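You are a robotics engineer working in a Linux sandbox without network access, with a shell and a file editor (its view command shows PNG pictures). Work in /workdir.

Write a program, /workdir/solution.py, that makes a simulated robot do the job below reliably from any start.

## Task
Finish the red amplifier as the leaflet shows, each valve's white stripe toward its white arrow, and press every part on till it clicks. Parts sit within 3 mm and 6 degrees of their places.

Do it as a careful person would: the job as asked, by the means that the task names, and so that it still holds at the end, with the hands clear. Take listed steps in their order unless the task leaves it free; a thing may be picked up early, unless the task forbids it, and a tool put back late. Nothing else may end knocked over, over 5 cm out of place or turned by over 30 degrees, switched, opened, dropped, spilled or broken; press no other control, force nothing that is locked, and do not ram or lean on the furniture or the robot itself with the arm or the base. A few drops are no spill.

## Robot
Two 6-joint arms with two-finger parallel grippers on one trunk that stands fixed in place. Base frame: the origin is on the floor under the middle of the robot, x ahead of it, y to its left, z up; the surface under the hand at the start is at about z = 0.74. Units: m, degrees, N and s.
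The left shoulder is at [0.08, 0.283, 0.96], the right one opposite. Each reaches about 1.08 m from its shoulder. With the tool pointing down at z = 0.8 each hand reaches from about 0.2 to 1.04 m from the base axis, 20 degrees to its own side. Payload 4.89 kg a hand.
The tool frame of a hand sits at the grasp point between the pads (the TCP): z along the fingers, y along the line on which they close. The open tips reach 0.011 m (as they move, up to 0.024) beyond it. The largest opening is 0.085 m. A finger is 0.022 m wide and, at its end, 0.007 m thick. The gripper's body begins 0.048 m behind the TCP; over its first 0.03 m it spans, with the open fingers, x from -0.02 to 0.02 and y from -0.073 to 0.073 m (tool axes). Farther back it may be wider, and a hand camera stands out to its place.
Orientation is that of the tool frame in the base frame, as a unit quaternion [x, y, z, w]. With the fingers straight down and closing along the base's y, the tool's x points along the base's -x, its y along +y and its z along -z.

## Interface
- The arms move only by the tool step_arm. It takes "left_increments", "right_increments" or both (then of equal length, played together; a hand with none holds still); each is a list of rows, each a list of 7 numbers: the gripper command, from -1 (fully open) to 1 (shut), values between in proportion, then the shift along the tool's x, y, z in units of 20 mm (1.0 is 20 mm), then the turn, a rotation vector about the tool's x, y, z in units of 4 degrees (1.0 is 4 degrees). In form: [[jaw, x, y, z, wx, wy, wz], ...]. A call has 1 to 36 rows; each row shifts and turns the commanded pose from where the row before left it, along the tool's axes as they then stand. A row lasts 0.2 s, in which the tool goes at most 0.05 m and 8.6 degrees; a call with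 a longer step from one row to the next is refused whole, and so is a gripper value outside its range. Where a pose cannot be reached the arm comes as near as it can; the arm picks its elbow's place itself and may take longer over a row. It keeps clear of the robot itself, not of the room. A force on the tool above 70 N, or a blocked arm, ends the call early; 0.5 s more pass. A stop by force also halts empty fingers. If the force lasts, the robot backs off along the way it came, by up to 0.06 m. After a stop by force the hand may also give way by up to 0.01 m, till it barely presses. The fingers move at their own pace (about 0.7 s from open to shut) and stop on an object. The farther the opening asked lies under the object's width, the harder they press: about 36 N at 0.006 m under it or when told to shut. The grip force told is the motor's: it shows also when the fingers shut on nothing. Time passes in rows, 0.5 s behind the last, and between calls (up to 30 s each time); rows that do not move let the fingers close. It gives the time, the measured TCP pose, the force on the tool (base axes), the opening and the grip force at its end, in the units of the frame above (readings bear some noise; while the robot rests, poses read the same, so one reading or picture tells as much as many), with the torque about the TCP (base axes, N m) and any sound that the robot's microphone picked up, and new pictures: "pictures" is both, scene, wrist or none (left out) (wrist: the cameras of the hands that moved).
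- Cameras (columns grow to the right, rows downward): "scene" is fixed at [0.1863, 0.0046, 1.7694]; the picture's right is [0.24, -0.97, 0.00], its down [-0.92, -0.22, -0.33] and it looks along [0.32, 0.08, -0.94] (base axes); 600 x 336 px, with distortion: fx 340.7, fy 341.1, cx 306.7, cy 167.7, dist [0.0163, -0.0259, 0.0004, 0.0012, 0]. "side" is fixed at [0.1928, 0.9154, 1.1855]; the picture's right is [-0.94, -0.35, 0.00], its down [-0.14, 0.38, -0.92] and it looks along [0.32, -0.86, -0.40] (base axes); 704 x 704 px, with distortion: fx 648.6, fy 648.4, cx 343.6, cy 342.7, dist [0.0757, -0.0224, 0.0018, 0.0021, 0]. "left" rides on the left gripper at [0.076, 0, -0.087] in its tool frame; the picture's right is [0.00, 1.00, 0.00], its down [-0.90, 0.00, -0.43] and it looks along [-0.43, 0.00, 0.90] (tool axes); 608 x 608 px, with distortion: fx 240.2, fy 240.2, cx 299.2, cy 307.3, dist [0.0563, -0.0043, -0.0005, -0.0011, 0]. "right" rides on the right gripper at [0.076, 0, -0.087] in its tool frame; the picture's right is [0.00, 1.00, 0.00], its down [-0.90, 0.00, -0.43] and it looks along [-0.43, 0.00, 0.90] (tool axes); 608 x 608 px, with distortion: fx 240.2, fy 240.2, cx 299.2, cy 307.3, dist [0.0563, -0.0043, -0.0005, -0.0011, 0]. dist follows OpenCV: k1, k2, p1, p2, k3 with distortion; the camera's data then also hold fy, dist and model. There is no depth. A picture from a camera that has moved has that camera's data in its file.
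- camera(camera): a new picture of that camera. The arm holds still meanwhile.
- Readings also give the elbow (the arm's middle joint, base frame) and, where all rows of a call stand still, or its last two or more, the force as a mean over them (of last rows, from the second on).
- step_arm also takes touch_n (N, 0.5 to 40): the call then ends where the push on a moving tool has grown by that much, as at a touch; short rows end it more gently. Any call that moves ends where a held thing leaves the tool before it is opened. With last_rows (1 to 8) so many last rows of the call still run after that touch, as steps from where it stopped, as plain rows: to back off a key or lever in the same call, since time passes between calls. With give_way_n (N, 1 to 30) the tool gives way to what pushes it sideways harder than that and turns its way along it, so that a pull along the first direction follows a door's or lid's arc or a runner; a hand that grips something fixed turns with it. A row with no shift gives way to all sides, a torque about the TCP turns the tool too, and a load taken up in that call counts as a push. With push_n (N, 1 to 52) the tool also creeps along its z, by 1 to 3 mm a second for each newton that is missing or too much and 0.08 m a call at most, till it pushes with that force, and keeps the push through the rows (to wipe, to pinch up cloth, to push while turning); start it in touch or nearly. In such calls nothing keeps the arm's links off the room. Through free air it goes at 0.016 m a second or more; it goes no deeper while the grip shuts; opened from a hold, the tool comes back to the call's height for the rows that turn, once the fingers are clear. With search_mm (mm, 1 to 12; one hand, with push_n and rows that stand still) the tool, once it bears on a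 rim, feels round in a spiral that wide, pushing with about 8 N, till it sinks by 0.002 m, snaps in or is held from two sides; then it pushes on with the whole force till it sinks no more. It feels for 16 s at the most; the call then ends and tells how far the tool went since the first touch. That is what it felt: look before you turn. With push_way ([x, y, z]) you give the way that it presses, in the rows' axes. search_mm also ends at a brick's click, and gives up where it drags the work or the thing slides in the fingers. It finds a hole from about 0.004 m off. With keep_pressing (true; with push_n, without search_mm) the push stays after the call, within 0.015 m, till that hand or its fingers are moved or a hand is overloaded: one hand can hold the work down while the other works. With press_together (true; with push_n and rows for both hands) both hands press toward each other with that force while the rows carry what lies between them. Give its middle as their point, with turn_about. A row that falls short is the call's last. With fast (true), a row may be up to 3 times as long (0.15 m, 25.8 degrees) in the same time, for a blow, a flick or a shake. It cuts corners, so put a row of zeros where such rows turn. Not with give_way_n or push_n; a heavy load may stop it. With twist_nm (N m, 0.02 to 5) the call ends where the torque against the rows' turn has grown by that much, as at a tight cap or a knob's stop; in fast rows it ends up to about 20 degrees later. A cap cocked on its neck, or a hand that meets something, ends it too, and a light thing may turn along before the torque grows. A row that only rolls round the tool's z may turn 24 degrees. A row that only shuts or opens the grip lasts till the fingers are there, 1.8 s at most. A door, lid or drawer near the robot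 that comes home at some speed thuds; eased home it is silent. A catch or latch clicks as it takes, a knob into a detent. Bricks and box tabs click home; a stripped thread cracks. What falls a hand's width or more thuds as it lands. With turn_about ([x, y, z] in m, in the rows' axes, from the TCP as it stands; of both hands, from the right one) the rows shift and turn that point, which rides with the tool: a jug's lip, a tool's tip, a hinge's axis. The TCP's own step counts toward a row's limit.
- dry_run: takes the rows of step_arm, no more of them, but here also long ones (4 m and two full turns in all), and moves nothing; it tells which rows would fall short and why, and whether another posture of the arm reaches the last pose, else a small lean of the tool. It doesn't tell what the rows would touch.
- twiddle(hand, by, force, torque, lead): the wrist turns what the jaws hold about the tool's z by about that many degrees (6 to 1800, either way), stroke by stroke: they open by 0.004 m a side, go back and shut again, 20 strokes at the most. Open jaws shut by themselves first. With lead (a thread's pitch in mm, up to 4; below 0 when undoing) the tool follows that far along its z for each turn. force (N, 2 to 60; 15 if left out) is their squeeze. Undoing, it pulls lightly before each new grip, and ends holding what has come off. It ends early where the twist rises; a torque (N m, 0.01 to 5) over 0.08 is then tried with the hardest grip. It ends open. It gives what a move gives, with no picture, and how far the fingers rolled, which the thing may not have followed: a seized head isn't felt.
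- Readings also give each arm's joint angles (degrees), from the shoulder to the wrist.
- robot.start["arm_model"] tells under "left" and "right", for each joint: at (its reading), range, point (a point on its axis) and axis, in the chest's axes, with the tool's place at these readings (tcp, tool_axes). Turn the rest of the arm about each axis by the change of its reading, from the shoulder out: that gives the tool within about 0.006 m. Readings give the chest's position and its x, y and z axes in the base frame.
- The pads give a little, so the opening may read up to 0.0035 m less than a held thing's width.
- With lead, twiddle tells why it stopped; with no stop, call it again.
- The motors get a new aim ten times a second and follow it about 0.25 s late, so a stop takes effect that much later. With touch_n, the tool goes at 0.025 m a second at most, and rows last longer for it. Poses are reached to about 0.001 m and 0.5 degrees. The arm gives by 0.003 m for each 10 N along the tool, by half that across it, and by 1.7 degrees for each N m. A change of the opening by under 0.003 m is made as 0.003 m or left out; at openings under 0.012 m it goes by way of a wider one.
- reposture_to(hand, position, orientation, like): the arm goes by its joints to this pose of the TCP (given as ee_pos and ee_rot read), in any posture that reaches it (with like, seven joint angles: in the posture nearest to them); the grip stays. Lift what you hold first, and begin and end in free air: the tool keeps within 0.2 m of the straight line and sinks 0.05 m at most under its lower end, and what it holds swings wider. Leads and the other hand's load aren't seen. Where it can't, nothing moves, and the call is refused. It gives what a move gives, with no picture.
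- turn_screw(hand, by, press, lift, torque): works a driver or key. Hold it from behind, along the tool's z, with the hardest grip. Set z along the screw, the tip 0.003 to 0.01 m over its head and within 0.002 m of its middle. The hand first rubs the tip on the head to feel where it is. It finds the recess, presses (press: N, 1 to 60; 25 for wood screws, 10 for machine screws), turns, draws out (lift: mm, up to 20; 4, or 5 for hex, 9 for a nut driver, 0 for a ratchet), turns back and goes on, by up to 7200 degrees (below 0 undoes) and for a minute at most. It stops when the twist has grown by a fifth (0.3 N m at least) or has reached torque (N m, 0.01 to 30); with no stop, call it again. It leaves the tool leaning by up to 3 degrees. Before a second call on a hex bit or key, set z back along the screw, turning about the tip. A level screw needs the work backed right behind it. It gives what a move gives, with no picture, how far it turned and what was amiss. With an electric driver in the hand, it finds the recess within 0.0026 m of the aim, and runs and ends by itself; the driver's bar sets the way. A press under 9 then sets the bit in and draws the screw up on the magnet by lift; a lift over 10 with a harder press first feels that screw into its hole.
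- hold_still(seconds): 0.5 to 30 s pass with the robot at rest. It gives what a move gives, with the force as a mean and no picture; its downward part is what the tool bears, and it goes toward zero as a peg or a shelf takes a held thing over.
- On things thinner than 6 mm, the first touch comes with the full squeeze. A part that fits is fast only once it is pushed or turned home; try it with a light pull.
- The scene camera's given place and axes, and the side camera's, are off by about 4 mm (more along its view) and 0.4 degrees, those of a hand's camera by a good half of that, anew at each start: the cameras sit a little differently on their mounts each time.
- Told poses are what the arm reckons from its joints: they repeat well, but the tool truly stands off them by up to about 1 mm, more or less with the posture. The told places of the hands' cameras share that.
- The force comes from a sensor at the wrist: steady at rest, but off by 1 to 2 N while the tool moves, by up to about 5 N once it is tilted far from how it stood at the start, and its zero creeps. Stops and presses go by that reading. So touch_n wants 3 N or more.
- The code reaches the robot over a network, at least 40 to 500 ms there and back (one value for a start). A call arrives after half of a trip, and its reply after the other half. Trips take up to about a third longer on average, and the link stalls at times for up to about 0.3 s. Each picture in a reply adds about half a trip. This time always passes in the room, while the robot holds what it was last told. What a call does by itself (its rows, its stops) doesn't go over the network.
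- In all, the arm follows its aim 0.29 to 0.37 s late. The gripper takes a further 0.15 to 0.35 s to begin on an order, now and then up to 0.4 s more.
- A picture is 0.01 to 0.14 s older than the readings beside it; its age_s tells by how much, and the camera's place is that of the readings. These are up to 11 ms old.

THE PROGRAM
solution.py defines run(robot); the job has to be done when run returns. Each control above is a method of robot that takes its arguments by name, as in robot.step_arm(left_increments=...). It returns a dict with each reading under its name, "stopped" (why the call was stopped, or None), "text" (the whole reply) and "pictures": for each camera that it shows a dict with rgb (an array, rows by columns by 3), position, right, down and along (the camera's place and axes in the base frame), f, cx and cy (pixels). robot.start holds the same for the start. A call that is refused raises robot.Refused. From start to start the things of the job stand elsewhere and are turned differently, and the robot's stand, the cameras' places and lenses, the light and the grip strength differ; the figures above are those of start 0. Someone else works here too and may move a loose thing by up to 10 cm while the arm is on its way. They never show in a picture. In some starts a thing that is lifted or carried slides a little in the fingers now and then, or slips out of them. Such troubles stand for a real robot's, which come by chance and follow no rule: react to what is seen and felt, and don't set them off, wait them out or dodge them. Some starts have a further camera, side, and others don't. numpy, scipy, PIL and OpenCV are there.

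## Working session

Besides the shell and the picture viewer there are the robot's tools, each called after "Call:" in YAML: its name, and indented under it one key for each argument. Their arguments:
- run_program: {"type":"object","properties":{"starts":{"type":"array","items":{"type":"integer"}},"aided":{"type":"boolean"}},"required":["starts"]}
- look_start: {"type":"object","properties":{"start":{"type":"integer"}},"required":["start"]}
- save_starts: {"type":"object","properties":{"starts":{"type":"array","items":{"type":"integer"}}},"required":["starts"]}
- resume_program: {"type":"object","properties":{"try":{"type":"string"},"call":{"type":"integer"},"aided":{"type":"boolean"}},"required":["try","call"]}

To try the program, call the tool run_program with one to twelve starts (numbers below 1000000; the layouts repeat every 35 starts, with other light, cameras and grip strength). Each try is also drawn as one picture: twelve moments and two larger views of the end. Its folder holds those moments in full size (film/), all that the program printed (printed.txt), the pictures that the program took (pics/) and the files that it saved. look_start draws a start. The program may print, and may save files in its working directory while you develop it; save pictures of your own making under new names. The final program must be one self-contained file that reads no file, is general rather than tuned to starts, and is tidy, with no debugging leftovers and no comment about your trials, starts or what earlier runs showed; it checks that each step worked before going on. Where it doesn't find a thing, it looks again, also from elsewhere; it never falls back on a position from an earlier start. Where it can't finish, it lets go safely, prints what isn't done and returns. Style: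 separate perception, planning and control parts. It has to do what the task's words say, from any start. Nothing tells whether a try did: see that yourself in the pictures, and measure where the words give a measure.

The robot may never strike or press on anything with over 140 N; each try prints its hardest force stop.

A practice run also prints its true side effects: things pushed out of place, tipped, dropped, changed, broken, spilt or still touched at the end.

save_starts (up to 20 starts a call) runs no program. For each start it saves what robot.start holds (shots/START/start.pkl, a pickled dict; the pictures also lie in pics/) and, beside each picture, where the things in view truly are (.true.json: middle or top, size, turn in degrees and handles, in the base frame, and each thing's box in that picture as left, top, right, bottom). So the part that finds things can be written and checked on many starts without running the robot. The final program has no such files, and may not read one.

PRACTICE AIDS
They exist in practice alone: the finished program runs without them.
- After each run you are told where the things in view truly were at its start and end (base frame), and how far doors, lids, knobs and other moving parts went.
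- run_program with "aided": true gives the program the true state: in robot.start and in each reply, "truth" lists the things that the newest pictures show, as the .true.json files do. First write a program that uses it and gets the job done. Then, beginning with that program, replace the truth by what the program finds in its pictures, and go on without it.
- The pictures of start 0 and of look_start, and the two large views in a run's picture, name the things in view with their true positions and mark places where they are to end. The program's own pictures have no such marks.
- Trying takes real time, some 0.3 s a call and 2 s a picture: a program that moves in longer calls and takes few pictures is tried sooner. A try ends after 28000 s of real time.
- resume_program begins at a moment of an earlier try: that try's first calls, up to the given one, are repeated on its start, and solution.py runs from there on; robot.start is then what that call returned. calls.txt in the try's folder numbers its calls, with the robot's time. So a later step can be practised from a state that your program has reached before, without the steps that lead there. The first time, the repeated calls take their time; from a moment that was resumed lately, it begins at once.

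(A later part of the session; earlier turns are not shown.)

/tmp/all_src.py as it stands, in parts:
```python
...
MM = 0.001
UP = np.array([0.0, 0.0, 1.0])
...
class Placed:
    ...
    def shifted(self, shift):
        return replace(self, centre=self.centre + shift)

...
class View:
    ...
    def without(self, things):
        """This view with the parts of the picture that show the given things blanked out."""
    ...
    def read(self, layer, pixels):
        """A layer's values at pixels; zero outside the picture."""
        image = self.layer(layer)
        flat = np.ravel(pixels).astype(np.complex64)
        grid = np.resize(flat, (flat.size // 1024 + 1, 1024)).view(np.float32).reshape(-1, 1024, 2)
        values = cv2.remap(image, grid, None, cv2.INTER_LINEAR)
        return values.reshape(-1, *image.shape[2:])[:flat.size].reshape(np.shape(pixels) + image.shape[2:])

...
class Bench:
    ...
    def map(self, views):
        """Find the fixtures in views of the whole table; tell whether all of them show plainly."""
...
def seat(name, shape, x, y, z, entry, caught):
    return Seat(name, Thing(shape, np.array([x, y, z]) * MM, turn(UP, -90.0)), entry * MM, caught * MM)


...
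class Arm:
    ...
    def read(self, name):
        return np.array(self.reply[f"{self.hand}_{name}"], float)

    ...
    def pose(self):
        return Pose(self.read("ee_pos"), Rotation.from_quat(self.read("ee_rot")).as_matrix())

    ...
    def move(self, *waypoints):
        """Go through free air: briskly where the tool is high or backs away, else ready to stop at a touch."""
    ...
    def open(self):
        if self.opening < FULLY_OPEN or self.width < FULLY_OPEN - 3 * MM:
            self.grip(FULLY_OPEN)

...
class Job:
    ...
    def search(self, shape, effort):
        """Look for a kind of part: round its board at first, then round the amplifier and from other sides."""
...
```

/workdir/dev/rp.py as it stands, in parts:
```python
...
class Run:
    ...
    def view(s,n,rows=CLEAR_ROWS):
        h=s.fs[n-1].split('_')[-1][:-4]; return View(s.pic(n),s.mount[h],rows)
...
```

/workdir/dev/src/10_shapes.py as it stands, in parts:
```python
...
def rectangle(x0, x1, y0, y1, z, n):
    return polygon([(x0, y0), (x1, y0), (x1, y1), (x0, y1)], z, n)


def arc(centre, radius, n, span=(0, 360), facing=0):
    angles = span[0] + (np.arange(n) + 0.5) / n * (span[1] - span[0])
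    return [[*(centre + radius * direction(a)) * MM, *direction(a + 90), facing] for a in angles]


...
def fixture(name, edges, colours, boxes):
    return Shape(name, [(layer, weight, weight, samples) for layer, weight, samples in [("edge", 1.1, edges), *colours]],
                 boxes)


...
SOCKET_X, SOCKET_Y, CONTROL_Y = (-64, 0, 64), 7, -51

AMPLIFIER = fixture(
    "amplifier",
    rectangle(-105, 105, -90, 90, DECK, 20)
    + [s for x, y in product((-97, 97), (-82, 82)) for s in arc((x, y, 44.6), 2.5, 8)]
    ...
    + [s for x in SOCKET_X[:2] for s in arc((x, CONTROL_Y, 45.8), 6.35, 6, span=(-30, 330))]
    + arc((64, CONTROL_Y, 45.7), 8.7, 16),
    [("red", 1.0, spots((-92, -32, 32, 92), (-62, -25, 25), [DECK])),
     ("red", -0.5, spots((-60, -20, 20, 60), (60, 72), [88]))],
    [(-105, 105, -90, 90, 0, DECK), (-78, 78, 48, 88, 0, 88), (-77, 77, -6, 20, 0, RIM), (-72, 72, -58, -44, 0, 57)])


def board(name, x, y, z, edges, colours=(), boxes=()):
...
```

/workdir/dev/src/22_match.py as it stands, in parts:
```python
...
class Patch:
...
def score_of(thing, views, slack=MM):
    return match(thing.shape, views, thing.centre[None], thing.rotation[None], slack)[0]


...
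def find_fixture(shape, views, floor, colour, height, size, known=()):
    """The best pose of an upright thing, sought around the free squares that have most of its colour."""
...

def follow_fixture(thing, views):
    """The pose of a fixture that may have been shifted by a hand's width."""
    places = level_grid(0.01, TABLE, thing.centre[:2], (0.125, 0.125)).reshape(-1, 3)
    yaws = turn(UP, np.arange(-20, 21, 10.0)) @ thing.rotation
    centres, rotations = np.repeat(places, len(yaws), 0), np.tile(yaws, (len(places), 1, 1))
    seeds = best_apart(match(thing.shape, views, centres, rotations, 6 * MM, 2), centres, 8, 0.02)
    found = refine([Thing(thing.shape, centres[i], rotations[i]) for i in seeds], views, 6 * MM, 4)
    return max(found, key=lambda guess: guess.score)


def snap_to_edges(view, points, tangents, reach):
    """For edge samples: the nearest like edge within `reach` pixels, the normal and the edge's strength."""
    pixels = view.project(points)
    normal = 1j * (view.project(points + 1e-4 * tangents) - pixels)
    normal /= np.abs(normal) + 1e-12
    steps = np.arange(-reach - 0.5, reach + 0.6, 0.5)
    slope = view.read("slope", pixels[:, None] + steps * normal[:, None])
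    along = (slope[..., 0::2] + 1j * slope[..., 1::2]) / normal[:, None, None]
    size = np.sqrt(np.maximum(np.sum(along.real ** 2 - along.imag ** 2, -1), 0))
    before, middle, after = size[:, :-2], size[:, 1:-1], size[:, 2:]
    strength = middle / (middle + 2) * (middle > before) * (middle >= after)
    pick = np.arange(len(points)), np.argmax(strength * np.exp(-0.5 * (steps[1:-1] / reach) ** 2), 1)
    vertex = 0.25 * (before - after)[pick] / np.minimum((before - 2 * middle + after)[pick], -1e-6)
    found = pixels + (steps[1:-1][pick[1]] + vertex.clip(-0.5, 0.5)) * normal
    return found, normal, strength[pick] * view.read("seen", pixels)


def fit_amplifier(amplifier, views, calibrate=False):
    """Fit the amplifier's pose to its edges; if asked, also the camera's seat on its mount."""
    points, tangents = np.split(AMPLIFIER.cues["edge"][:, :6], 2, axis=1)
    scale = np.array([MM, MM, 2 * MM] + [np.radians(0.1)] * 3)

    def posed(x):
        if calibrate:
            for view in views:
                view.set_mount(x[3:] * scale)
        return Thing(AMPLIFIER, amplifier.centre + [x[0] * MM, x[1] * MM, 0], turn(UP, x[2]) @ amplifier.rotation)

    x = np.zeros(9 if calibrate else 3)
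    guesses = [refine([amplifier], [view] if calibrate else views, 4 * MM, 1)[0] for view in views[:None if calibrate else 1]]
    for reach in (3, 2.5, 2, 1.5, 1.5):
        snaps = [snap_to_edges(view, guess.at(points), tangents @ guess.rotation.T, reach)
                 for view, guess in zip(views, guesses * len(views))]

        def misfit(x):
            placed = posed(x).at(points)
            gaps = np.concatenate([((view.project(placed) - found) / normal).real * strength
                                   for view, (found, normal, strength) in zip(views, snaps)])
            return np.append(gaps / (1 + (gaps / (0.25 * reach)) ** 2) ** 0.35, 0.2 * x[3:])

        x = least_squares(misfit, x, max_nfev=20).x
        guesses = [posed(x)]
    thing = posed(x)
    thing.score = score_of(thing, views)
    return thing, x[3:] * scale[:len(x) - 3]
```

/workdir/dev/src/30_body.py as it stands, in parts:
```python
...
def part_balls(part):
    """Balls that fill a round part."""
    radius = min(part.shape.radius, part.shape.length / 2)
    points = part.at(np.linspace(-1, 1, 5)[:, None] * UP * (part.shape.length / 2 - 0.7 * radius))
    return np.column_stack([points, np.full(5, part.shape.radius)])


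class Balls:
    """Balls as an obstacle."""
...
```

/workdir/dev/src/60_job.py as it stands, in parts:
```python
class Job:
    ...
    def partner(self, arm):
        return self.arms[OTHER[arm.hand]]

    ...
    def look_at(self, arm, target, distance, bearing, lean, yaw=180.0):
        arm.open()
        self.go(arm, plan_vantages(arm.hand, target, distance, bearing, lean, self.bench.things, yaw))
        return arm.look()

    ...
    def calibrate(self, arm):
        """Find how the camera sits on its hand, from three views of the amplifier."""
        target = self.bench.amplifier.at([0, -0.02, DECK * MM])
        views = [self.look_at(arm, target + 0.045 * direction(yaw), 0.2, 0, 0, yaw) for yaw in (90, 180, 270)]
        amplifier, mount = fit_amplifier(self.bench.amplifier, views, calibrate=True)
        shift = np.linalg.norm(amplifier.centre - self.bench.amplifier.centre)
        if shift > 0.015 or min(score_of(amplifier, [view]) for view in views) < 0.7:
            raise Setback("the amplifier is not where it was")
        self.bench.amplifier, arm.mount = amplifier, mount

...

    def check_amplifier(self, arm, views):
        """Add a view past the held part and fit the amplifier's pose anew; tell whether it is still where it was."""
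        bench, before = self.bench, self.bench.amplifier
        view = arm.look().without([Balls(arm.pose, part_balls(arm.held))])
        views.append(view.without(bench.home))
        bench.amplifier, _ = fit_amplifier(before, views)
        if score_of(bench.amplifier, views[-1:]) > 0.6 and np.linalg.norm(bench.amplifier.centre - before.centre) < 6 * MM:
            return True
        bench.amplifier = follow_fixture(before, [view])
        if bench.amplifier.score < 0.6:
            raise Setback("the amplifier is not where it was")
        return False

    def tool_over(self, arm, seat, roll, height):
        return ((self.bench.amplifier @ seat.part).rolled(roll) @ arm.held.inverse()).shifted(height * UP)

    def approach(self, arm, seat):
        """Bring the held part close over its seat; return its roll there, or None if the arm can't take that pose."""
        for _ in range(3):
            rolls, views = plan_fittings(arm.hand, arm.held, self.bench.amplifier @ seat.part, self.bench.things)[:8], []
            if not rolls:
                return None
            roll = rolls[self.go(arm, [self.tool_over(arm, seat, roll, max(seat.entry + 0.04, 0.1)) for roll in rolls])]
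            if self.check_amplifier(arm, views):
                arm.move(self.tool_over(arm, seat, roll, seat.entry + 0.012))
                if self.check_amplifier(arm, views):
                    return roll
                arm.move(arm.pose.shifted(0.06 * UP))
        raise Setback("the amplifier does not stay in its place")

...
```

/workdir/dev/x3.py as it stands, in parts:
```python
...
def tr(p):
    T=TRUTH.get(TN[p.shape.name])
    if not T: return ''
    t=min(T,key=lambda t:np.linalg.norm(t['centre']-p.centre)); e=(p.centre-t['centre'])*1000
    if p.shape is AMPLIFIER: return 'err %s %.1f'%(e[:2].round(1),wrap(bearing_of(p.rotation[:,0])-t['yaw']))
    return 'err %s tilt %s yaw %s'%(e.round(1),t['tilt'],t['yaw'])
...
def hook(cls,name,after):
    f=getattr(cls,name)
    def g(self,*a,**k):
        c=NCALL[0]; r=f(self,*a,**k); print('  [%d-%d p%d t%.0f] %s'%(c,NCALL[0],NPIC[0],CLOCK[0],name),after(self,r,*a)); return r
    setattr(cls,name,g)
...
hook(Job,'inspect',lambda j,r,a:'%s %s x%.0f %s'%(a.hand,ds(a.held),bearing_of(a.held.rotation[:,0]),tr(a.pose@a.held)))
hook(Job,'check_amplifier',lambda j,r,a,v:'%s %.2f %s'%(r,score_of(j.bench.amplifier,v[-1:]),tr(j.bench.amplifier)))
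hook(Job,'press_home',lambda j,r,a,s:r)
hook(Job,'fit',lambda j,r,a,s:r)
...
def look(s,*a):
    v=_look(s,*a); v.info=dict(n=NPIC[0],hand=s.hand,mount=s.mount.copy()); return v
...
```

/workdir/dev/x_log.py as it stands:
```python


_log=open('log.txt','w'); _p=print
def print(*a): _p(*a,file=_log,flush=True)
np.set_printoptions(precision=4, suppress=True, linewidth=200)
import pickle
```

```bash
cd /workdir/dev; cat > ed.py <<'E'
def edit(f,*pairs):
    s=open(f).read()
    for a,b in pairs:
        assert s.count(a)==1,(f,a,s.count(a))
        s=s.replace(a,b)
    open(f,'w').write(s)
def cut(f,a,b,new=''):
    s=open(f).read(); i=s.index(a); j=s.index(b,i); open(f,'w').write(s[:i]+new+s[j:])
E
python - <<'E'
from ed import *
cut('src/22_match.py','def follow_fixture','def snap_to_edges')
edit('src/22_match.py',('''    thing = posed(x)
    thing.score = score_of(thing, views)
    return thing,''','''    thing = posed(x)
    thing.score = min(score_of(replace(thing, shape=AMPLIFIER_EDGES), [view], 0.6 * MM) for view in views)
    return thing,'''),('''if asked, also the camera's seat on its mount."""''','''if asked, also the camera's seat on its mount.

    The score tells how well the edges agree in the worst view.
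    """'''),('np.split(AMPLIFIER.cues["edge"][:, :6], 2, axis=1)','np.split(AMPLIFIER_EDGES.cues["edge"][:, :6], 2, axis=1)'))
edit('src/10_shapes.py',('''(-72, 72, -58, -44, 0, 57)])
''','''(-72, 72, -58, -44, 0, 57)])
AMPLIFIER_EDGES = fixture("amplifier", AMPLIFIER_OUTLINE, [], [])
'''),('''AMPLIFIER = fixture(
    "amplifier",
    rectangle(''','''AMPLIFIER_OUTLINE = (
    rectangle('''),('''    + arc((64, CONTROL_Y, 45.7), 8.7, 16),
    [("red"''','''    + arc((64, CONTROL_Y, 45.7), 8.7, 16))
AMPLIFIER = fixture(
    "amplifier", AMPLIFIER_OUTLINE,
    [("red"'''))
edit('src/60_job.py',('''        shift = np.linalg.norm(amplifier.centre - self.bench.amplifier.centre)
        if shift > 0.015 or min(score_of(amplifier, [view]) for view in views) < 0.7:
''','''        if amplifier.score < 0.3 or np.linalg.norm(amplifier.centre - self.bench.amplifier.centre) > 0.015:
'''))
cut('src/60_job.py','    def check_amplifier','    def tool_over','''    def check_amplifier(self, arm, views, doubt):
        """Add a view past the held part and fit the amplifier's pose anew; tell whether it is still where it was."""
        bench = self.bench
        views.append(arm.look().without([Balls(arm.pose, part_balls(arm.held)), *bench.home]))
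        amplifier, _ = fit_amplifier(bench.amplifier, views)
        if amplifier.score < 0.22 - 0.06 * doubt:
            return False
        bench.amplifier = amplifier
        return True

    def follow_amplifier(self, arm):
        bench = self.bench
        views = [self.look_at(arm, bench.amplifier.centre, 0.36, bearing, 12) for bearing in (90, -90)]
        bench.amplifier = find_fixture(AMPLIFIER, views, bench.floor, "red", 0.043, 0.17)

''')
edit('src/60_job.py',('''        for _ in range(3):
            rolls, views''','''        for doubt in range(3):
            rolls, views'''),('''            if self.check_amplifier(arm, views):
                arm.move(self.tool_over(arm, seat, roll, seat.entry + 0.012))
                if self.check_amplifier(arm, views):
                    return roll
                arm.move(arm.pose.shifted(0.06 * UP))
''','''            if self.check_amplifier(arm, views, doubt):
                arm.move(self.tool_over(arm, seat, roll, seat.entry + 0.012))
                if self.check_amplifier(arm, views, doubt):
                    return roll
                arm.move(arm.pose.shifted(0.06 * UP))
            self.follow_amplifier(self.partner(arm))
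'''))
edit('x3.py',("lambda j,r,a,v:'%s %.2f %s'%(r,score_of(j.bench.amplifier,v[-1:]),","lambda j,r,a,v,d:'%s %.2f %s'%(r,j.bench.amplifier.score,"),("hook(Job,'press_home'","hook(Job,'follow_amplifier',lambda j,r,a:tr(j.bench.amplifier))\nhook(Job,'press_home'"))
E
. ./env.sh; sh mk.sh x_log.py x3.py; python -c "from lib import *"; cat src/30_body.py | head -150
```

```text
# ---------------------------------------------------------------------------------------------
# Planning
# ---------------------------------------------------------------------------------------------

CAMERA = np.array([0.0757, 0.0, -0.087])    # in the tool frame
FULLY_OPEN = 0.085
DOWN = frame(-UP, [-1, 0, 0])


def wrist_of(hand, centre, axis):
    """The wrist's centre seen from the arm's base, the arm's heading, and the axes of joints 2 and 5."""
    wrist = centre - 0.242 * axis - [0.06, 0.42 * SIDE[hand], 0.96]
    radius = np.maximum(np.hypot(wrist[..., 0], wrist[..., 1]), 0.134)
    heading = bearing_of(wrist) + SIDE[hand] * np.degrees(np.arcsin(0.134 / radius))
    hinge = direction(heading + 90)
    return wrist, heading, hinge, unit(np.cross(axis, hinge))


def posture(hand, pose):
    """For tool poses: the elbow's bend, the wrist's bend, the tool's roll, and points along the forearm."""
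    wrist, heading, hinge, knuckle = wrist_of(hand, pose.centre, pose.axis)
    end = wrist - 0.1 * knuckle
    out, up = dot(end, direction(heading)), end[..., 2]
    bend = np.arccos(np.clip((out ** 2 + up ** 2 - 0.425 ** 2 - 0.392 ** 2) / (2 * 0.425 * 0.392), -1, 1))
    lean = np.arctan2(out, up) - np.arctan2(0.392 * np.sin(bend), 0.425 + 0.392 * np.cos(bend))
    elbow = 0.425 * direction(heading, np.degrees(lean))
    x = pose.rotation[..., 0]
    roll = SIDE[hand] * np.arctan2(dot(np.cross(knuckle, x), pose.axis), -dot(knuckle, x))
    inner = direction(heading) * out[..., None] + UP * up[..., None]
    links = np.stack([wrist, end, inner, 0.75 * inner + 0.25 * elbow, (inner + elbow) / 2], -2)
    return (np.degrees(bend), angle_between(-SIDE[hand] * pose.axis, hinge), np.degrees(roll),
            links + [0.06, 0.42 * SIDE[hand], 0.96])


def reach_margin(hand, pose):
    """By how many degrees the arm stays within the useful range of its joints."""
    elbow, wrist, roll, _ = posture(hand, pose)
    return np.min([elbow - 12, 160 - elbow, wrist - 20, 160 - wrist, 174 - np.abs(roll)], axis=0)


def glide(hand, start, goal, step=0.045, sweep=8.0):
    """Poses along a straight line from start to goal, on which the last joint turns evenly."""
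    first, last = posture(hand, start)[2], posture(hand, goal)[2]
    for count in range(int(np.linalg.norm(goal.centre - start.centre) / step) + 1, 200):
        t = np.linspace(0, 1, count + 1)
        centres = start.centre + t[:, None] * (goal.centre - start.centre)
        axes = unit(start.axis + t[:, None] * (goal.axis - start.axis))
        rotations = frame(axes, -wrist_of(hand, centres, axes)[3]) @ turn(UP, -SIDE[hand] * (first + t * (last - first)))
        if np.degrees(Rotation.from_matrix(rotations[:-1].mT @ rotations[1:]).magnitude().max()) < sweep:
            break
    return Pose(centres[1:], rotations[1:])


def tip_reach(opening):
    """How far the fingertips stand beyond the TCP."""
    return np.sqrt(0.0575 ** 2 - (opening / 2 - 0.0057) ** 2) - 0.033


@lru_cache
def finger_balls(opening):
    """The fingers' ends as small balls (x, y, z, radius) in the tool frame."""
    balls = [(x, y, -z, 1) for x in (-10, -5, 0, 5, 10) for y in (1, 6) for z in (1, 6)]
    balls += [(x, 3.5, -z, 3.5) for x in (-7.5, 0, 7.5) for z in (12, 19, 26, 33)]
    balls += [(x, 10, -z, 4) for x in (-3, 3) for z in (11, 18, 25, 32)]
    balls += [(x, y, -44, 8) for x in (-7, 7) for y in (10, 25)]
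    balls = np.array(balls) * MM + [0, opening / 2, tip_reach(opening), 0]
    return np.vstack([balls, balls * [1, -1, 1, 1]])


def finger_corners(opening):
    """The corners of each finger's outline, in the tool frame."""
    corners = np.array(list(product((-12, 12), (0, 10), (1, -50)))) * MM + [0, opening / 2, tip_reach(opening)]
    return corners, corners * [1, -1, 1]


BODY_BALLS = MM * np.array(
    [(x, y, z, 11) for x in (-9, 9) for y, z in product((-64, -43, -21, 0, 21, 43, 64), (-59, -76))]
    + [(0, y, -40, 17) for y in (-52, 52)] + [(0, 0, z, 42) for z in (-105, -135, -165, -195)]
    + [(x, y, -100, 21) for x in (55, 82) for y in (-8, 8)])


def gripper_balls(opening):
    return np.vstack([finger_balls(round(opening, 4)), BODY_BALLS])


def part_balls(part):
    """Balls that fill a round part."""
    radius = min(part.shape.radius, part.shape.length / 2)
    points = part.at(np.linspace(-1, 1, 5)[:, None] * UP * (part.shape.length / 2 - 0.7 * radius))
    return np.column_stack([points, np.full(5, part.shape.radius)])


class Balls:
    """Balls as an obstacle."""

    def __init__(self, pose, balls):
        self.centres, self.radii = pose.at(balls[:, :3]), balls[:, 3]

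    def distance(self, points):
        return np.min([np.linalg.norm(points - c, axis=-1) - r for c, r in zip(self.centres, self.radii)], axis=0)


def room(poses, balls, things):
    """The least gap between balls that ride on the poses and the things or the table."""
    points = poses.at(balls[:, :3])
    return np.min(np.minimum(clearance(points, things), points[..., 2] - TABLE) - balls[:, 3], axis=-1)


def arm_room(hand, poses, things):
    """The least gap between the wrist and forearm and the things or the table."""
    links = posture(hand, poses)[3]
    return np.min(np.minimum(clearance(links, things), links[..., 2] - TABLE), axis=-1) - 0.07


def plan_routes(hand, start, goal, balls, things):
    """Ways from start to goal that keep clear, as lists of waypoints: the straight one, then ever higher ones."""
    need = min(0.015, 0.7 * room(start, balls, things), 0.7 * room(goal, balls, things)) - MM
    routes = [[goal]]
    for height in (0.9, 0.97, 1.04, 1.11):
        above = [pose.shifted(UP * max(height - pose.centre[2], 0)) for pose in (start, goal)]
        middle = (above[0].centre + above[1].centre) / 2
        routes += [[*above, goal], [above[0], Pose(np.array([0.45, *middle[1:]]), goal.rotation), above[1], goal]]
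    for route in routes:
        legs = [glide(hand, a, b, 0.015) for a, b in zip([start] + route, route)]
        if all(room(leg, balls, things).min() > need and arm_room(hand, leg, things).min() > 0 for leg in legs):
            yield route
```

Call:
run_program:
  starts: [19,1,3,6,8,9]
  aided: true

```text
start 19: the program ran to its end; ended at 1635 s after 817 calls; force stops 0; side effects: none; picture: runs/022_start19/film.png
truly, at the start (base frame, m): headphone amplifier middle [0.443, 0.006, 0.784], turned -49.0 degrees; short valve middle [0.552, 0.156, 0.75], turned -69.0 degrees; tall valve middle [0.614, 0.165, 0.75], turned -68.0 degrees; tall valve middle [0.632, 0.31, 0.75], turned 80.0 degrees; short valve shield middle [0.448, 0.213, 0.77], turned 174.0 degrees; tall valve shield middle [0.478, 0.348, 0.764], turned 158.0 degrees; tall valve shield middle [0.388, 0.251, 0.766], turned 135.0 degrees; volume knob middle [0.539, -0.279, 0.754], turned -80.0 degrees; tone knob middle [0.62, -0.279, 0.752], turned 48.0 degrees; jack adapter middle [0.575, -0.205, 0.779], turned -90.0 degrees; knob board middle [0.505, -0.205, 0.761], turned -90.0 degrees; valve board middle [0.505, 0.255, 0.747], turned -90.0 degrees; amplifier leaflet middle [0.809, 0.039, 0.873], turned -80.0 degrees; recorder foot joint middle [0.43, 0.53, 0.762], turned -90.0 degrees
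truly, at the end (base frame, m): headphone amplifier middle [0.442, 0.006, 0.784], turned -49.0 degrees; short valve middle [0.448, 0.011, 0.801], turned -47.0 degrees; tall valve middle [0.49, -0.038, 0.812], turned -48.0 degrees; tall valve middle [0.406, 0.059, 0.812], turned -45.0 degrees; short valve shield middle [0.448, 0.011, 0.808], turned 131.0 degrees; tall valve shield middle [0.406, 0.059, 0.819], turned -78.0 degrees; tall valve shield middle [0.49, -0.038, 0.819], turned 176.0 degrees; volume knob middle [0.362, 0.021, 0.794], turned -169.0 degrees; tone knob middle [0.404, -0.028, 0.794], turned 85.0 degrees; jack adapter middle [0.446, -0.076, 0.782], turned -40.0 degrees; recorder foot joint middle [0.43, 0.53, 0.762], turned -90.0 degrees; recorder middle joint middle [0.367, 0.605, 0.76], turned -90.0 degrees; recorder head joint middle [0.43, 0.647, 0.763], turned -90.0 degrees; recorder rest middle [0.4, 0.605, 0.746], turned -90.0 degrees; recorder case middle [0.585, 0.61, 0.749], turned -90.0 degrees; valve board middle [0.505, 0.255, 0.747], turned -90.0 degrees

start 1: the program ran to its end; ended at 2115 s after 965 calls; force stops 0; side effects: none; picture: runs/022_start1/film.png
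truly, at the start (base frame, m): headphone amplifier middle [0.36, -0.032, 0.784], turned -4.0 degrees; short valve middle [0.285, 0.214, 0.75], turned -94.0 degrees; tall valve middle [0.527, 0.204, 0.75], turned 6.0 degrees; tall valve middle [0.404, 0.29, 0.75], turned 81.0 degrees; short valve shield middle [0.474, 0.289, 0.765], turned 59.0 degrees; tall valve shield middle [0.257, 0.144, 0.756], turned 167.0 degrees; tall valve shield middle [0.405, 0.242, 0.77], turned 31.0 degrees; volume knob middle [0.475, -0.202, 0.759], turned 77.0 degrees; tone knob middle [0.361, -0.328, 0.749], turned -53.0 degrees; jack adapter middle [0.489, -0.253, 0.779], turned -90.0 degrees; amplifier leaflet middle [0.706, -0.051, 0.873], turned -77.0 degrees; knob board middle [0.419, -0.254, 0.761], turned -90.0 degrees
truly, at the end (base frame, m): headphone amplifier middle [0.36, -0.033, 0.784], turned -4.0 degrees; short valve middle [0.36, -0.026, 0.801], turned -3.0 degrees; tall valve middle [0.296, -0.021, 0.811], turned -6.0 degrees; tall valve middle [0.424, -0.03, 0.812], turned -6.0 degrees; short valve shield middle [0.36, -0.026, 0.808], turned 145.0 degrees; tall valve shield middle [0.296, -0.021, 0.819], turned 146.0 degrees; tall valve shield middle [0.424, -0.03, 0.819], turned 176.0 degrees; volume knob middle [0.292, -0.079, 0.794], turned 56.0 degrees; tone knob middle [0.356, -0.084, 0.794], turned 178.0 degrees; jack adapter middle [0.42, -0.088, 0.782], turned -111.0 degrees; recorder foot joint middle [0.33, 0.48, 0.762], turned -90.0 degrees; recorder head joint middle [0.33, 0.597, 0.763], turned -90.0 degrees; recorder case middle [0.485, 0.56, 0.749], turned -90.0 degrees; recorder middle joint middle [0.267, 0.555, 0.76], turned -90.0 degrees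; recorder rest middle [0.3, 0.555, 0.746], turned -90.0 degrees; knob board middle [0.419, -0.254, 0.761], turned -90.0 degrees

start 3: the program ran to its end; ended at 1640 s after 830 calls; force stops 0; side effects: none; picture: runs/022_start3/film.png
truly, at the start (base frame, m): headphone amplifier middle [0.583, -0.017, 0.784], turned -173.0 degrees; short valve middle [0.556, 0.288, 0.75], turned 81.0 degrees; tall valve middle [0.688, 0.142, 0.75], turned 6.0 degrees; tall valve middle [0.48, 0.117, 0.75], turned -4.0 degrees; short valve shield middle [0.605, 0.297, 0.762], turned 113.0 degrees; tall valve shield middle [0.474, 0.237, 0.77], turned 116.0 degrees; tall valve shield middle [0.591, 0.121, 0.766], turned -138.0 degrees; volume knob middle [0.515, -0.294, 0.759], turned 131.0 degrees; tone knob middle [0.643, -0.255, 0.749], turned -110.0 degrees; jack adapter middle [0.594, -0.256, 0.779], turned -63.0 degrees; valve board middle [0.555, 0.205, 0.747], turned -90.0 degrees; recorder foot joint middle [0.48, 0.48, 0.762], turned -90.0 degrees; knob board middle [0.532, -0.288, 0.761], turned -63.0 degrees; amplifier leaflet middle [0.905, -0.095, 0.873], turned -82.0 degrees; recorder case middle [0.635, 0.56, 0.749], turned -90.0 degrees; recorder middle joint middle [0.417, 0.555, 0.76], turned -90.0 degrees
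truly, at the end (base frame, m): headphone amplifier middle [0.583, -0.017, 0.784], turned -173.0 degrees; short valve middle [0.584, -0.024, 0.801], turned -170.0 degrees; tall valve middle [0.647, -0.016, 0.812], turned -173.0 degrees; tall valve middle [0.52, -0.032, 0.812], turned -169.0 degrees; short valve shield middle [0.584, -0.024, 0.808], turned 95.0 degrees; tall valve shield middle [0.647, -0.016, 0.819], turned 110.0 degrees; tall valve shield middle [0.52, -0.032, 0.819], turned -38.0 degrees; volume knob middle [0.64, 0.041, 0.794], turned 127.0 degrees; tone knob middle [0.576, 0.033, 0.794], turned 23.0 degrees; jack adapter middle [0.513, 0.026, 0.782], turned -138.0 degrees; recorder foot joint middle [0.48, 0.48, 0.762], turned -90.0 degrees; recorder middle joint middle [0.417, 0.555, 0.76], turned -90.0 degrees; recorder head joint middle [0.48, 0.597, 0.763], turned -90.0 degrees; recorder rest middle [0.45, 0.555, 0.746], turned -90.0 degrees; knob board middle [0.532, -0.288, 0.761], turned -64.0 degrees; recorder case middle [0.635, 0.56, 0.749], turned -90.0 degrees

start 6: the program ran to its end; ended at 1656 s after 776 calls; force stops 0; side effects: none; picture: runs/022_start6/film.png
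truly, at the start (base frame, m): headphone amplifier middle [0.372, -0.096, 0.784], turned -36.0 degrees; short valve middle [0.44, 0.186, 0.771], turned -108.0 degrees; tall valve middle [0.317, 0.199, 0.75], turned 63.0 degrees; tall valve middle [0.402, 0.066, 0.75], turned -7.0 degrees; short valve shield middle [0.431, 0.137, 0.77], turned -164.0 degrees; tall valve shield middle [0.397, 0.214, 0.77], turned -32.0 degrees; tall valve shield middle [0.362, 0.113, 0.77], turned 102.0 degrees; volume knob middle [0.354, -0.369, 0.759], turned 59.0 degrees; tone knob middle [0.428, -0.309, 0.759], turned -138.0 degrees; jack adapter middle [0.51, -0.351, 0.779], turned -91.0 degrees; amplifier leaflet middle [0.692, -0.102, 0.873], turned -93.0 degrees; knob board middle [0.44, -0.35, 0.761], turned -91.0 degrees; recorder case middle [0.485, 0.51, 0.749], turned -90.0 degrees
truly, at the end (base frame, m): headphone amplifier middle [0.372, -0.096, 0.784], turned -36.0 degrees; short valve middle [0.376, -0.09, 0.801], turned -29.0 degrees; tall valve middle [0.324, -0.053, 0.812], turned -30.0 degrees; tall valve middle [0.428, -0.128, 0.812], turned -36.0 degrees; short valve shield middle [0.376, -0.09, 0.808], turned 84.0 degrees; tall valve shield middle [0.324, -0.053, 0.819], turned -109.0 degrees; tall valve shield middle [0.428, -0.128, 0.819], turned -110.0 degrees; volume knob middle [0.29, -0.1, 0.794], turned 114.0 degrees; tone knob middle [0.342, -0.138, 0.794], turned 101.0 degrees; jack adapter middle [0.394, -0.175, 0.782], turned -144.0 degrees; recorder foot joint middle [0.33, 0.43, 0.762], turned -90.0 degrees; recorder head joint middle [0.33, 0.547, 0.763], turned -90.0 degrees; recorder case middle [0.485, 0.51, 0.749], turned -90.0 degrees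; recorder middle joint middle [0.267, 0.505, 0.76], turned -90.0 degrees; recorder rest middle [0.3, 0.505, 0.746], turned -90.0 degrees; knob board middle [0.44, -0.35, 0.761], turned -91.0 degrees

start 8: the program ran to its end; ended at 1681 s after 849 calls; force stops 0; side effects: none; picture: runs/022_start8/film.png
truly, at the start (base frame, m): headphone amplifier middle [0.388, -0.002, 0.784], turned 91.0 degrees; short valve middle [0.29, 0.239, 0.75], turned -10.0 degrees; tall valve middle [0.402, 0.17, 0.782], turned 1.0 degrees; tall valve middle [0.296, 0.285, 0.75], turned 70.0 degrees; short valve shield middle [0.389, 0.266, 0.77], turned -169.0 degrees; tall valve shield middle [0.398, 0.32, 0.77], turned -85.0 degrees; tall valve shield middle [0.483, 0.193, 0.77], turned -107.0 degrees; volume knob middle [0.361, -0.152, 0.759], turned 175.0 degrees; tone knob middle [0.387, -0.292, 0.752], turned 174.0 degrees; jack adapter middle [0.405, -0.206, 0.779], turned -93.0 degrees; amplifier leaflet middle [0.739, 0.017, 0.873], turned -86.0 degrees; knob board middle [0.335, -0.202, 0.761], turned -93.0 degrees; valve board middle [0.435, 0.241, 0.747], turned 1.0 degrees; recorder foot joint middle [0.33, 0.53, 0.762], turned -90.0 degrees; recorder case middle [0.485, 0.61, 0.749], turned -90.0 degrees
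truly, at the end (base frame, m): headphone amplifier middle [0.388, -0.002, 0.784], turned 91.0 degrees; short valve middle [0.381, -0.002, 0.801], turned 91.0 degrees; tall valve middle [0.38, 0.062, 0.812], turned 91.0 degrees; tall valve middle [0.382, -0.066, 0.812], turned 92.0 degrees; short valve shield middle [0.381, -0.002, 0.808], turned 121.0 degrees; tall valve shield middle [0.382, -0.066, 0.819], turned 32.0 degrees; tall valve shield middle [0.38, 0.062, 0.819], turned -14.0 degrees; volume knob middle [0.44, -0.065, 0.794], turned -119.0 degrees; tone knob middle [0.439, -0.001, 0.794], turned -43.0 degrees; jack adapter middle [0.438, 0.063, 0.782], turned -84.0 degrees; recorder foot joint middle [0.33, 0.53, 0.762], turned -90.0 degrees; recorder case middle [0.485, 0.61, 0.749], turned -90.0 degrees; recorder head joint middle [0.33, 0.647, 0.763], turned -90.0 degrees; recorder middle joint middle [0.267, 0.605, 0.76], turned -90.0 degrees; recorder rest middle [0.3, 0.605, 0.746], turned -90.0 degrees; valve board middle [0.435, 0.241, 0.747], turned 1.0 degrees

start 9: the program ran to its end; ended at 1773 s after 973 calls; force stops 0; side effects: none; picture: runs/022_start9/film.png
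truly, at the start (base frame, m): headphone amplifier middle [0.399, -0.058, 0.784], turned 8.0 degrees; short valve middle [0.378, 0.287, 0.75], turned 4.0 degrees; tall valve middle [0.334, 0.238, 0.75], turned -80.0 degrees; tall valve middle [0.578, 0.214, 0.75], turned 75.0 degrees; short valve shield middle [0.439, 0.144, 0.77], turned 16.0 degrees; tall valve shield middle [0.372, 0.146, 0.77], turned 79.0 degrees; tall valve shield middle [0.497, 0.387, 0.756], turned -98.0 degrees; volume knob middle [0.546, -0.275, 0.757], turned 121.0 degrees; tone knob middle [0.394, -0.279, 0.759], turned 59.0 degrees; jack adapter middle [0.498, -0.245, 0.779], turned -71.0 degrees; amplifier leaflet middle [0.72, -0.089, 0.873], turned -82.0 degrees; valve board middle [0.455, 0.205, 0.747], turned -90.0 degrees; knob board middle [0.432, -0.267, 0.761], turned -71.0 degrees; recorder foot joint middle [0.38, 0.48, 0.762], turned -90.0 degrees; recorder case middle [0.535, 0.56, 0.749], turned -90.0 degrees; recorder head joint middle [0.38, 0.597, 0.763], turned -90.0 degrees
truly, at the end (base frame, m): headphone amplifier middle [0.399, -0.058, 0.784], turned 8.0 degrees; short valve middle [0.398, -0.051, 0.801], turned 6.0 degrees; tall valve middle [0.335, -0.06, 0.812], turned 9.0 degrees; tall valve middle [0.461, -0.042, 0.812], turned 8.0 degrees; short valve shield middle [0.398, -0.051, 0.808], turned 69.0 degrees; tall valve shield middle [0.461, -0.042, 0.819], turned 144.0 degrees; tall valve shield middle [0.334, -0.061, 0.819], turned 124.0 degrees; volume knob middle [0.343, -0.118, 0.794], turned -53.0 degrees; tone knob middle [0.406, -0.109, 0.794], turned 172.0 degrees; jack adapter middle [0.47, -0.1, 0.782], turned -82.0 degrees; recorder foot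 joint middle [0.38, 0.48, 0.762], turned -90.0 degrees; recorder head joint middle [0.38, 0.597, 0.763], turned -90.0 degrees; recorder middle joint middle [0.317, 0.555, 0.76], turned -90.0 degrees; recorder rest middle [0.35, 0.555, 0.746], turned -90.0 degrees; recorder case middle [0.535, 0.56, 0.749], turned -90.0 degrees; knob board middle [0.432, -0.267, 0.761], turned -71.0 degrees
```

```bash
cd /workdir; cat > dev/sl.py <<'E'
# the unusual lines of run logs
import sys,re,glob
for d in sys.argv[1:]:
  for f in sorted(glob.glob(f'/workdir/runs/{d}*/log.txt')):
    print('==',f.split('/')[-2]); L=open(f).read().splitlines(); pecks=0; maps=0; srch=0
    for l in L:
        show=False
        if 'feel 4 ' in l: pecks+=1; last=l; continue
        if '] fit ' in l or 'put_down' in l:
            if pecks>1: print('      pecks',pecks)
            pecks=0; show='put_down' in l or 'False' in l
        elif 'map_table' in l: maps+=1; show=maps>2 or min(map(float,re.findall(r' (-?\d\.\d\d)',l)[:4]))<0.8
        elif 'calibrate' in l: show=False
        elif '] search' in l: srch+=1; show=srch>2
        elif 'look_closely' in l:
            e=re.search(r'(-?\d\.\d\d) err \[([^\]]*)\]',l); show='NOT' in l or not e or float(e[1])<0.3 or max(abs(float(x)) for x in e[2].split())>2
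        elif '] pick' in l: show='LOOSE' in l or float(re.search(r' m(-?[\d.]+)',l)[1])<8
        elif '] inspect' in l:
            e=re.search(r'err \[([^\]]*)\]',l); show=not e or max(abs(float(x)) for x in e[1].split())>2
        elif 'hand_over' in l: show='None' in l
        elif 'check_amp' in l:
            show='False' in l or float(l.split('True')[1].split()[0])<0.3
        elif 'snap' in l or 'feel 30' in l or 'is fitted' in l: show=False
        elif 'holes' in l: a,b=map(float,l.split()[1:]); show=abs(a-b)<0.15
        else: show=True
        if show: print(re.sub(r'\s+',' ',l).replace('[ ','[')[:170])
E
python dev/sl.py 022
```

```text
== 022_start1
 [96-102 p21 t228] put_down tall shield [590.5 295.1 756.5] [-1. -0.02 0. ] 0.30
 [112-124 p24 t287] pick left grasp w49 o65 m10.2 LOOSE axis [-0. 0. -1.] width 48.9
 [124-129 p24 t303] put_down short valve [335.1 370.4 750.2] [0. -1. -0.] 0.30
 [193-193 p35 t433] fit False
 [193-201 p35 t464] put_down short valve [320.4 354.8 765.4] [0. -0. 1.] 0.30
 [264-276 p47 t655] pick left grasp w71 o85 m10.8 LOOSE axis [-0. -0. -1.] width 70.8
 [276-282 p47 t670] put_down tall valve [605.3 384.2 750.7] [-0.02 1. -0.01] 0.30
 [384-390 p63 t910] put_down tall shield [605.4 385.3 755.6] [-1. -0. -0.] 0.30
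 [412-417 p66 t985] put_down short shield [320.4 355. 755.4] [-0.87 0.49 -0. ] 0.30
 [427-439 p69 t1040] pick left grasp w71 o85 m9.4 LOOSE axis [-0. -0. -1.] width 70.8
 [439-444 p69 t1056] put_down tall valve [410.3 369.5 750.5] [0.49 0.87 0. ] 0.30
 [515-516 p82 t1202] check_amplifier True 0.28 err [-0.8 -0.2] -0.0
 [827-828 p134 t1848] check_amplifier True 0.27 err [-0.3 -1.1] -0.3
 [829-830 p135 t1853] check_amplifier False 0.27 err [-0.3 -1.1] -0.3
 [831-839 p137 t1867] follow_amplifier err [-0.1 -0.5] 0.2
 [843-844 p138 t1876] check_amplifier True 0.27 err [0.2 -1.2] -0.4
 [845-846 p139 t1881] check_amplifier False 0.27 err [0.2 -1.2] -0.4
 [847-855 p141 t1894] follow_amplifier err [-0.4 -1. ] 0.1
 [859-860 p142 t1905] check_amplifier True 0.27 err [-0.6 -1.1] -0.3
 [861-862 p143 t1911] check_amplifier True 0.14 err [-0.4 -1.2] -0.2
 [961-964 p158 t2114] recover 
SEATED 9 -0,-0,1 yaw+1 | -1,1,-0 yaw-2 | -0,0,1 yaw-2 | -0,-0,0 | -1,1,-0 | -0,0,-0 | -1,0,0 | -0,-0,0 | -0,0,0
END real 1354 cpu 373 sim 2114 calls 965 pics 159
== 022_start19
 [162-174 p34 t357] pick left grasp w21 o37 m12.7 LOOSE axis [-0. 0. -1.] width 20.8
 [174-179 p34 t371] put_down tall valve [605.6 415.5 751. ] [0.5 -0.86 -0. ] 0.30
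      pecks 2
 [648-649 p113 t1336] check_amplifier False 0.34 err [-1.5 1.4] 0.7
 [650-658 p115 t1349] follow_amplifier err [-0.9 0.9] -0.5
 [664-665 p117 t1363] check_amplifier False 0.33 err [-1.6 1.5] 0.7
 [666-674 p119 t1376] follow_amplifier err [-0.6 0.8] -0.2
 [680-681 p121 t1391] check_amplifier True 0.12 err [-1.6 1.4] 0.7
 [802-803 p141 t1612] check_amplifier True 0.29 err [-2.1 0.6] 0.5
 [813-816 p141 t1635] recover 
SEATED 9 0,1,1 yaw+2 | 0,1,1 yaw+4 | 1,0,1 yaw+1 | 0,1,0 | 0,1,-0 | 1,0,-0 | 0,0,0 | 1,0,0 | 1,0,0
END real 1177 cpu 308 sim 1635 calls 817 pics 142
== 022_start3
 [90-95 p21 t190] put_down short shield [695.2 370.4 756.7] [-1. -0.02 0. ] 0.30
 [105-117 p24 t240] pick left grasp w49 o65 m10.4 LOOSE axis [-0. -0. -1.] width 49.1
 [117-122 p24 t255] put_down short valve [485.3 355.1 750.2] [0.49 0.87 0. ] 0.30
second tall valve: the left hand missed the tall valve
 [306-310 p53 t644] recover 
 [310-325 p57 t660] map_table 1.46 0.92 1.12 1.49 err [0.3 0.1] 0.1
 [668-681 p117 t1354] search volume knob 0 volume knob 0.65 | jack adapter 0.48 | tone knob 0.38
 [826-829 p142 t1639] recover 
SEATED 9 -0,0,1 yaw+3 | 0,-0,1 yaw+0 | 0,0,1 yaw+4 | -0,0,0 | 0,-0,-0 | 0,0,-0 | 0,0,0 | 1,1,0 | 0,-0,0
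END real 1204 cpu 355 sim 1639 calls 830 pics 143
== 022_start6
 [128-140 p30 t305] pick left grasp w71 o85 m10.3 LOOSE axis [-0. 0. -1.] width 70.7
 [140-146 p30 t325] put_down tall valve [395.7 325.1 750.5] [-0.49 -0.87 -0. ] 0.30
 [236-248 p46 t552] pick left grasp w71 o85 m10.9 LOOSE axis [-0. -0. -1.] width 70.7
 [248-254 p46 t568] put_down tall valve [470.5 309.6 750.5] [0.49 0.87 0. ] 0.30
      pecks 5
      pecks 5
      pecks 2
 [772-775 p127 t1655] recover 
SEATED 9 -0,0,1 yaw+7 | -0,-0,1 yaw+6 | 0,0,1 yaw+0 | -0,0,0 | -0,-0,-0 | 0,0,-0 | 0,-0,0 | 0,-1,0 | 0,0,0
END real 1098 cpu 268 sim 1655 calls 776 pics 128
== 022_start8
 [78-90 p21 t176] pick left grasp w21 o37 m11.4 LOOSE axis [-0. -0. -1.] width 20.8
 [90-95 p21 t192] put_down short valve [335.1 414.7 750.5] [1. 0.01 0. ] 0.30
 [130-130 p28 t272] hand_over None None
 [130-138 p28 t298] put_down short valve [514.9 -230.1 750.2] [-0.51 0.86 0. ] 0.30
 [654-655 p116 t1310] check_amplifier False 0.30 err [0.3 0.1] -0.3
 [656-664 p118 t1324] follow_amplifier err [-0.4 0.2] -0.3
 [668-669 p119 t1333] check_amplifier True 0.17 err [-9.3 -2. ] -0.1
 [670-671 p120 t1338] check_amplifier False 0.17 err [-9.3 -2. ] -0.1
 [672-680 p122 t1350] follow_amplifier err [-0.2 -0.3] -0.4
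 [684-685 p123 t1360] check_amplifier True 0.29 err [0.2 0.1] -0.3
 [686-687 p124 t1365] check_amplifier True 0.15 err [0.2 0.2] -0.3
 [706-718 p127 t1432] pick right grasp w24 o40 m12.7 LOOSE axis [-0. 0. -1.] width 23.2
 [718-723 p127 t1446] put_down tone knob [515. -290.3 751.7] [0.5 0.87 0. ] 0.30
 [845-848 p147 t1681] recover 
SEATED 9 0,-0,1 yaw+0 | 0,0,1 yaw+1 | 0,-0,1 yaw+0 | 0,-0,0 | 0,0,-0 | 0,-0,-0 | 0,0,0 | 0,-0,0 | 0,-0,0
END real 1168 cpu 283 sim 1681 calls 849 pics 148
== 022_start9
 [78-90 p21 t153] pick left grasp w49 o65 m10.4 LOOSE axis [0. -0. -1.] width 49.2
 [90-95 p21 t170] put_down short valve [605. 355. 750.2] [0.86 0.51 -0. ] 0.30
 [185-197 p37 t369] pick left grasp w71 o85 m9.0 LOOSE axis [-0. -0. -1.] width 70.7
 [197-202 p37 t388] put_down tall valve [605.7 354.3 750.5] [0.86 0.52 0. ] 0.30
 [294-306 p53 t619] pick left grasp w21 o28 m9.4 LOOSE axis [-0.17 0.05 -0.98] width 20.4
 [306-311 p53 t632] put_down tall valve [666. 279.3 750. ] [0.01 -1. 0. ] 0.30
 [540-541 p91 t1029] check_amplifier False 0.53 err [0.2 0.6] 0.1
 [541-549 p93 t1040] follow_amplifier err [0.4 0.3] 0.1
 ! call 570 None stopped in row 15 (right hand): the force on the tool changed by as much as was asked; the commanded pose now lies on the row's li
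 feel 36 True [0.4 1.1 15.9] [-0. 0. 3.]
 [565-573 p95 t1080] press_home True
      pecks 2
 ! call 653 None stopped in row 7 (right hand): the force on the tool changed by as much as was asked; the commanded pose now lies on the row's lin
 ! call 660 None stopped in row 15 (right hand): the force on the tool changed by as much as was asked; the commanded pose now lies on the row's li
 feel 36 True [0.5 0.3 15.8] [0. 0. 2.]
 [655-663 p108 t1241] press_home True
      pecks 2
 [686-696 p115 t1304] pick right grasp w34 o50 m9.8 LOOSE axis [-0.37 -0.12 -0.92] width 32.9
 [696-701 p115 t1316] put_down volume knob [574.6 -364. 749.4] [-0. 0. 1.] 0.30
 [741-742 p124 t1388] check_amplifier False 0.62 err [0.7 0.7] -0.0
 [742-750 p126 t1398] follow_amplifier err [0.3 0.3] 0.2
 [754-755 p127 t1406] check_amplifier False 1.15 err [0.3 0.3] 0.2
 [755-763 p129 t1414] follow_amplifier err [0.3 -0.1] 0.1
 [767-768 p130 t1422] check_amplifier False 1.14 err [0.3 -0.1] 0.1
 [768-776 p132 t1431] follow_amplifier err [0.3 -0.2] 0.2
volume knob: the amplifier does not stay in its place
 [778-784 p132 t1452] put_down volume knob [575.3 -364.6 748.7] [-0.01 0. 1. ] 0.30
 [776-787 p132 t1458] recover 
 [787-802 p136 t1471] map_table 1.09 1.23 1.13 1.33 err [0.9 -0.1] -0.2
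 [802-814 p140 t1486] search volume knob 0 tone knob 0.51 | volume knob 0.47 | jack adapter 0.46
 [854-855 p149 t1578] check_amplifier False 1.09 err [0.9 -0.1] -0.2
 [855-863 p151 t1588] follow_amplifier err [0.1 -0.2] 0.1
 [969-972 p168 t1773] recover 
SEATED 9 -0,0,1 yaw-2 | 0,-0,1 yaw+1 | -0,0,1 yaw+0 | -0,0,0 | -1,-1,-0 | -0,0,-0 | 0,-1,0 | -0,-0,0 | 0,-0,0
END real 1328 cpu 400 sim 1773 calls 973 pics 169
```

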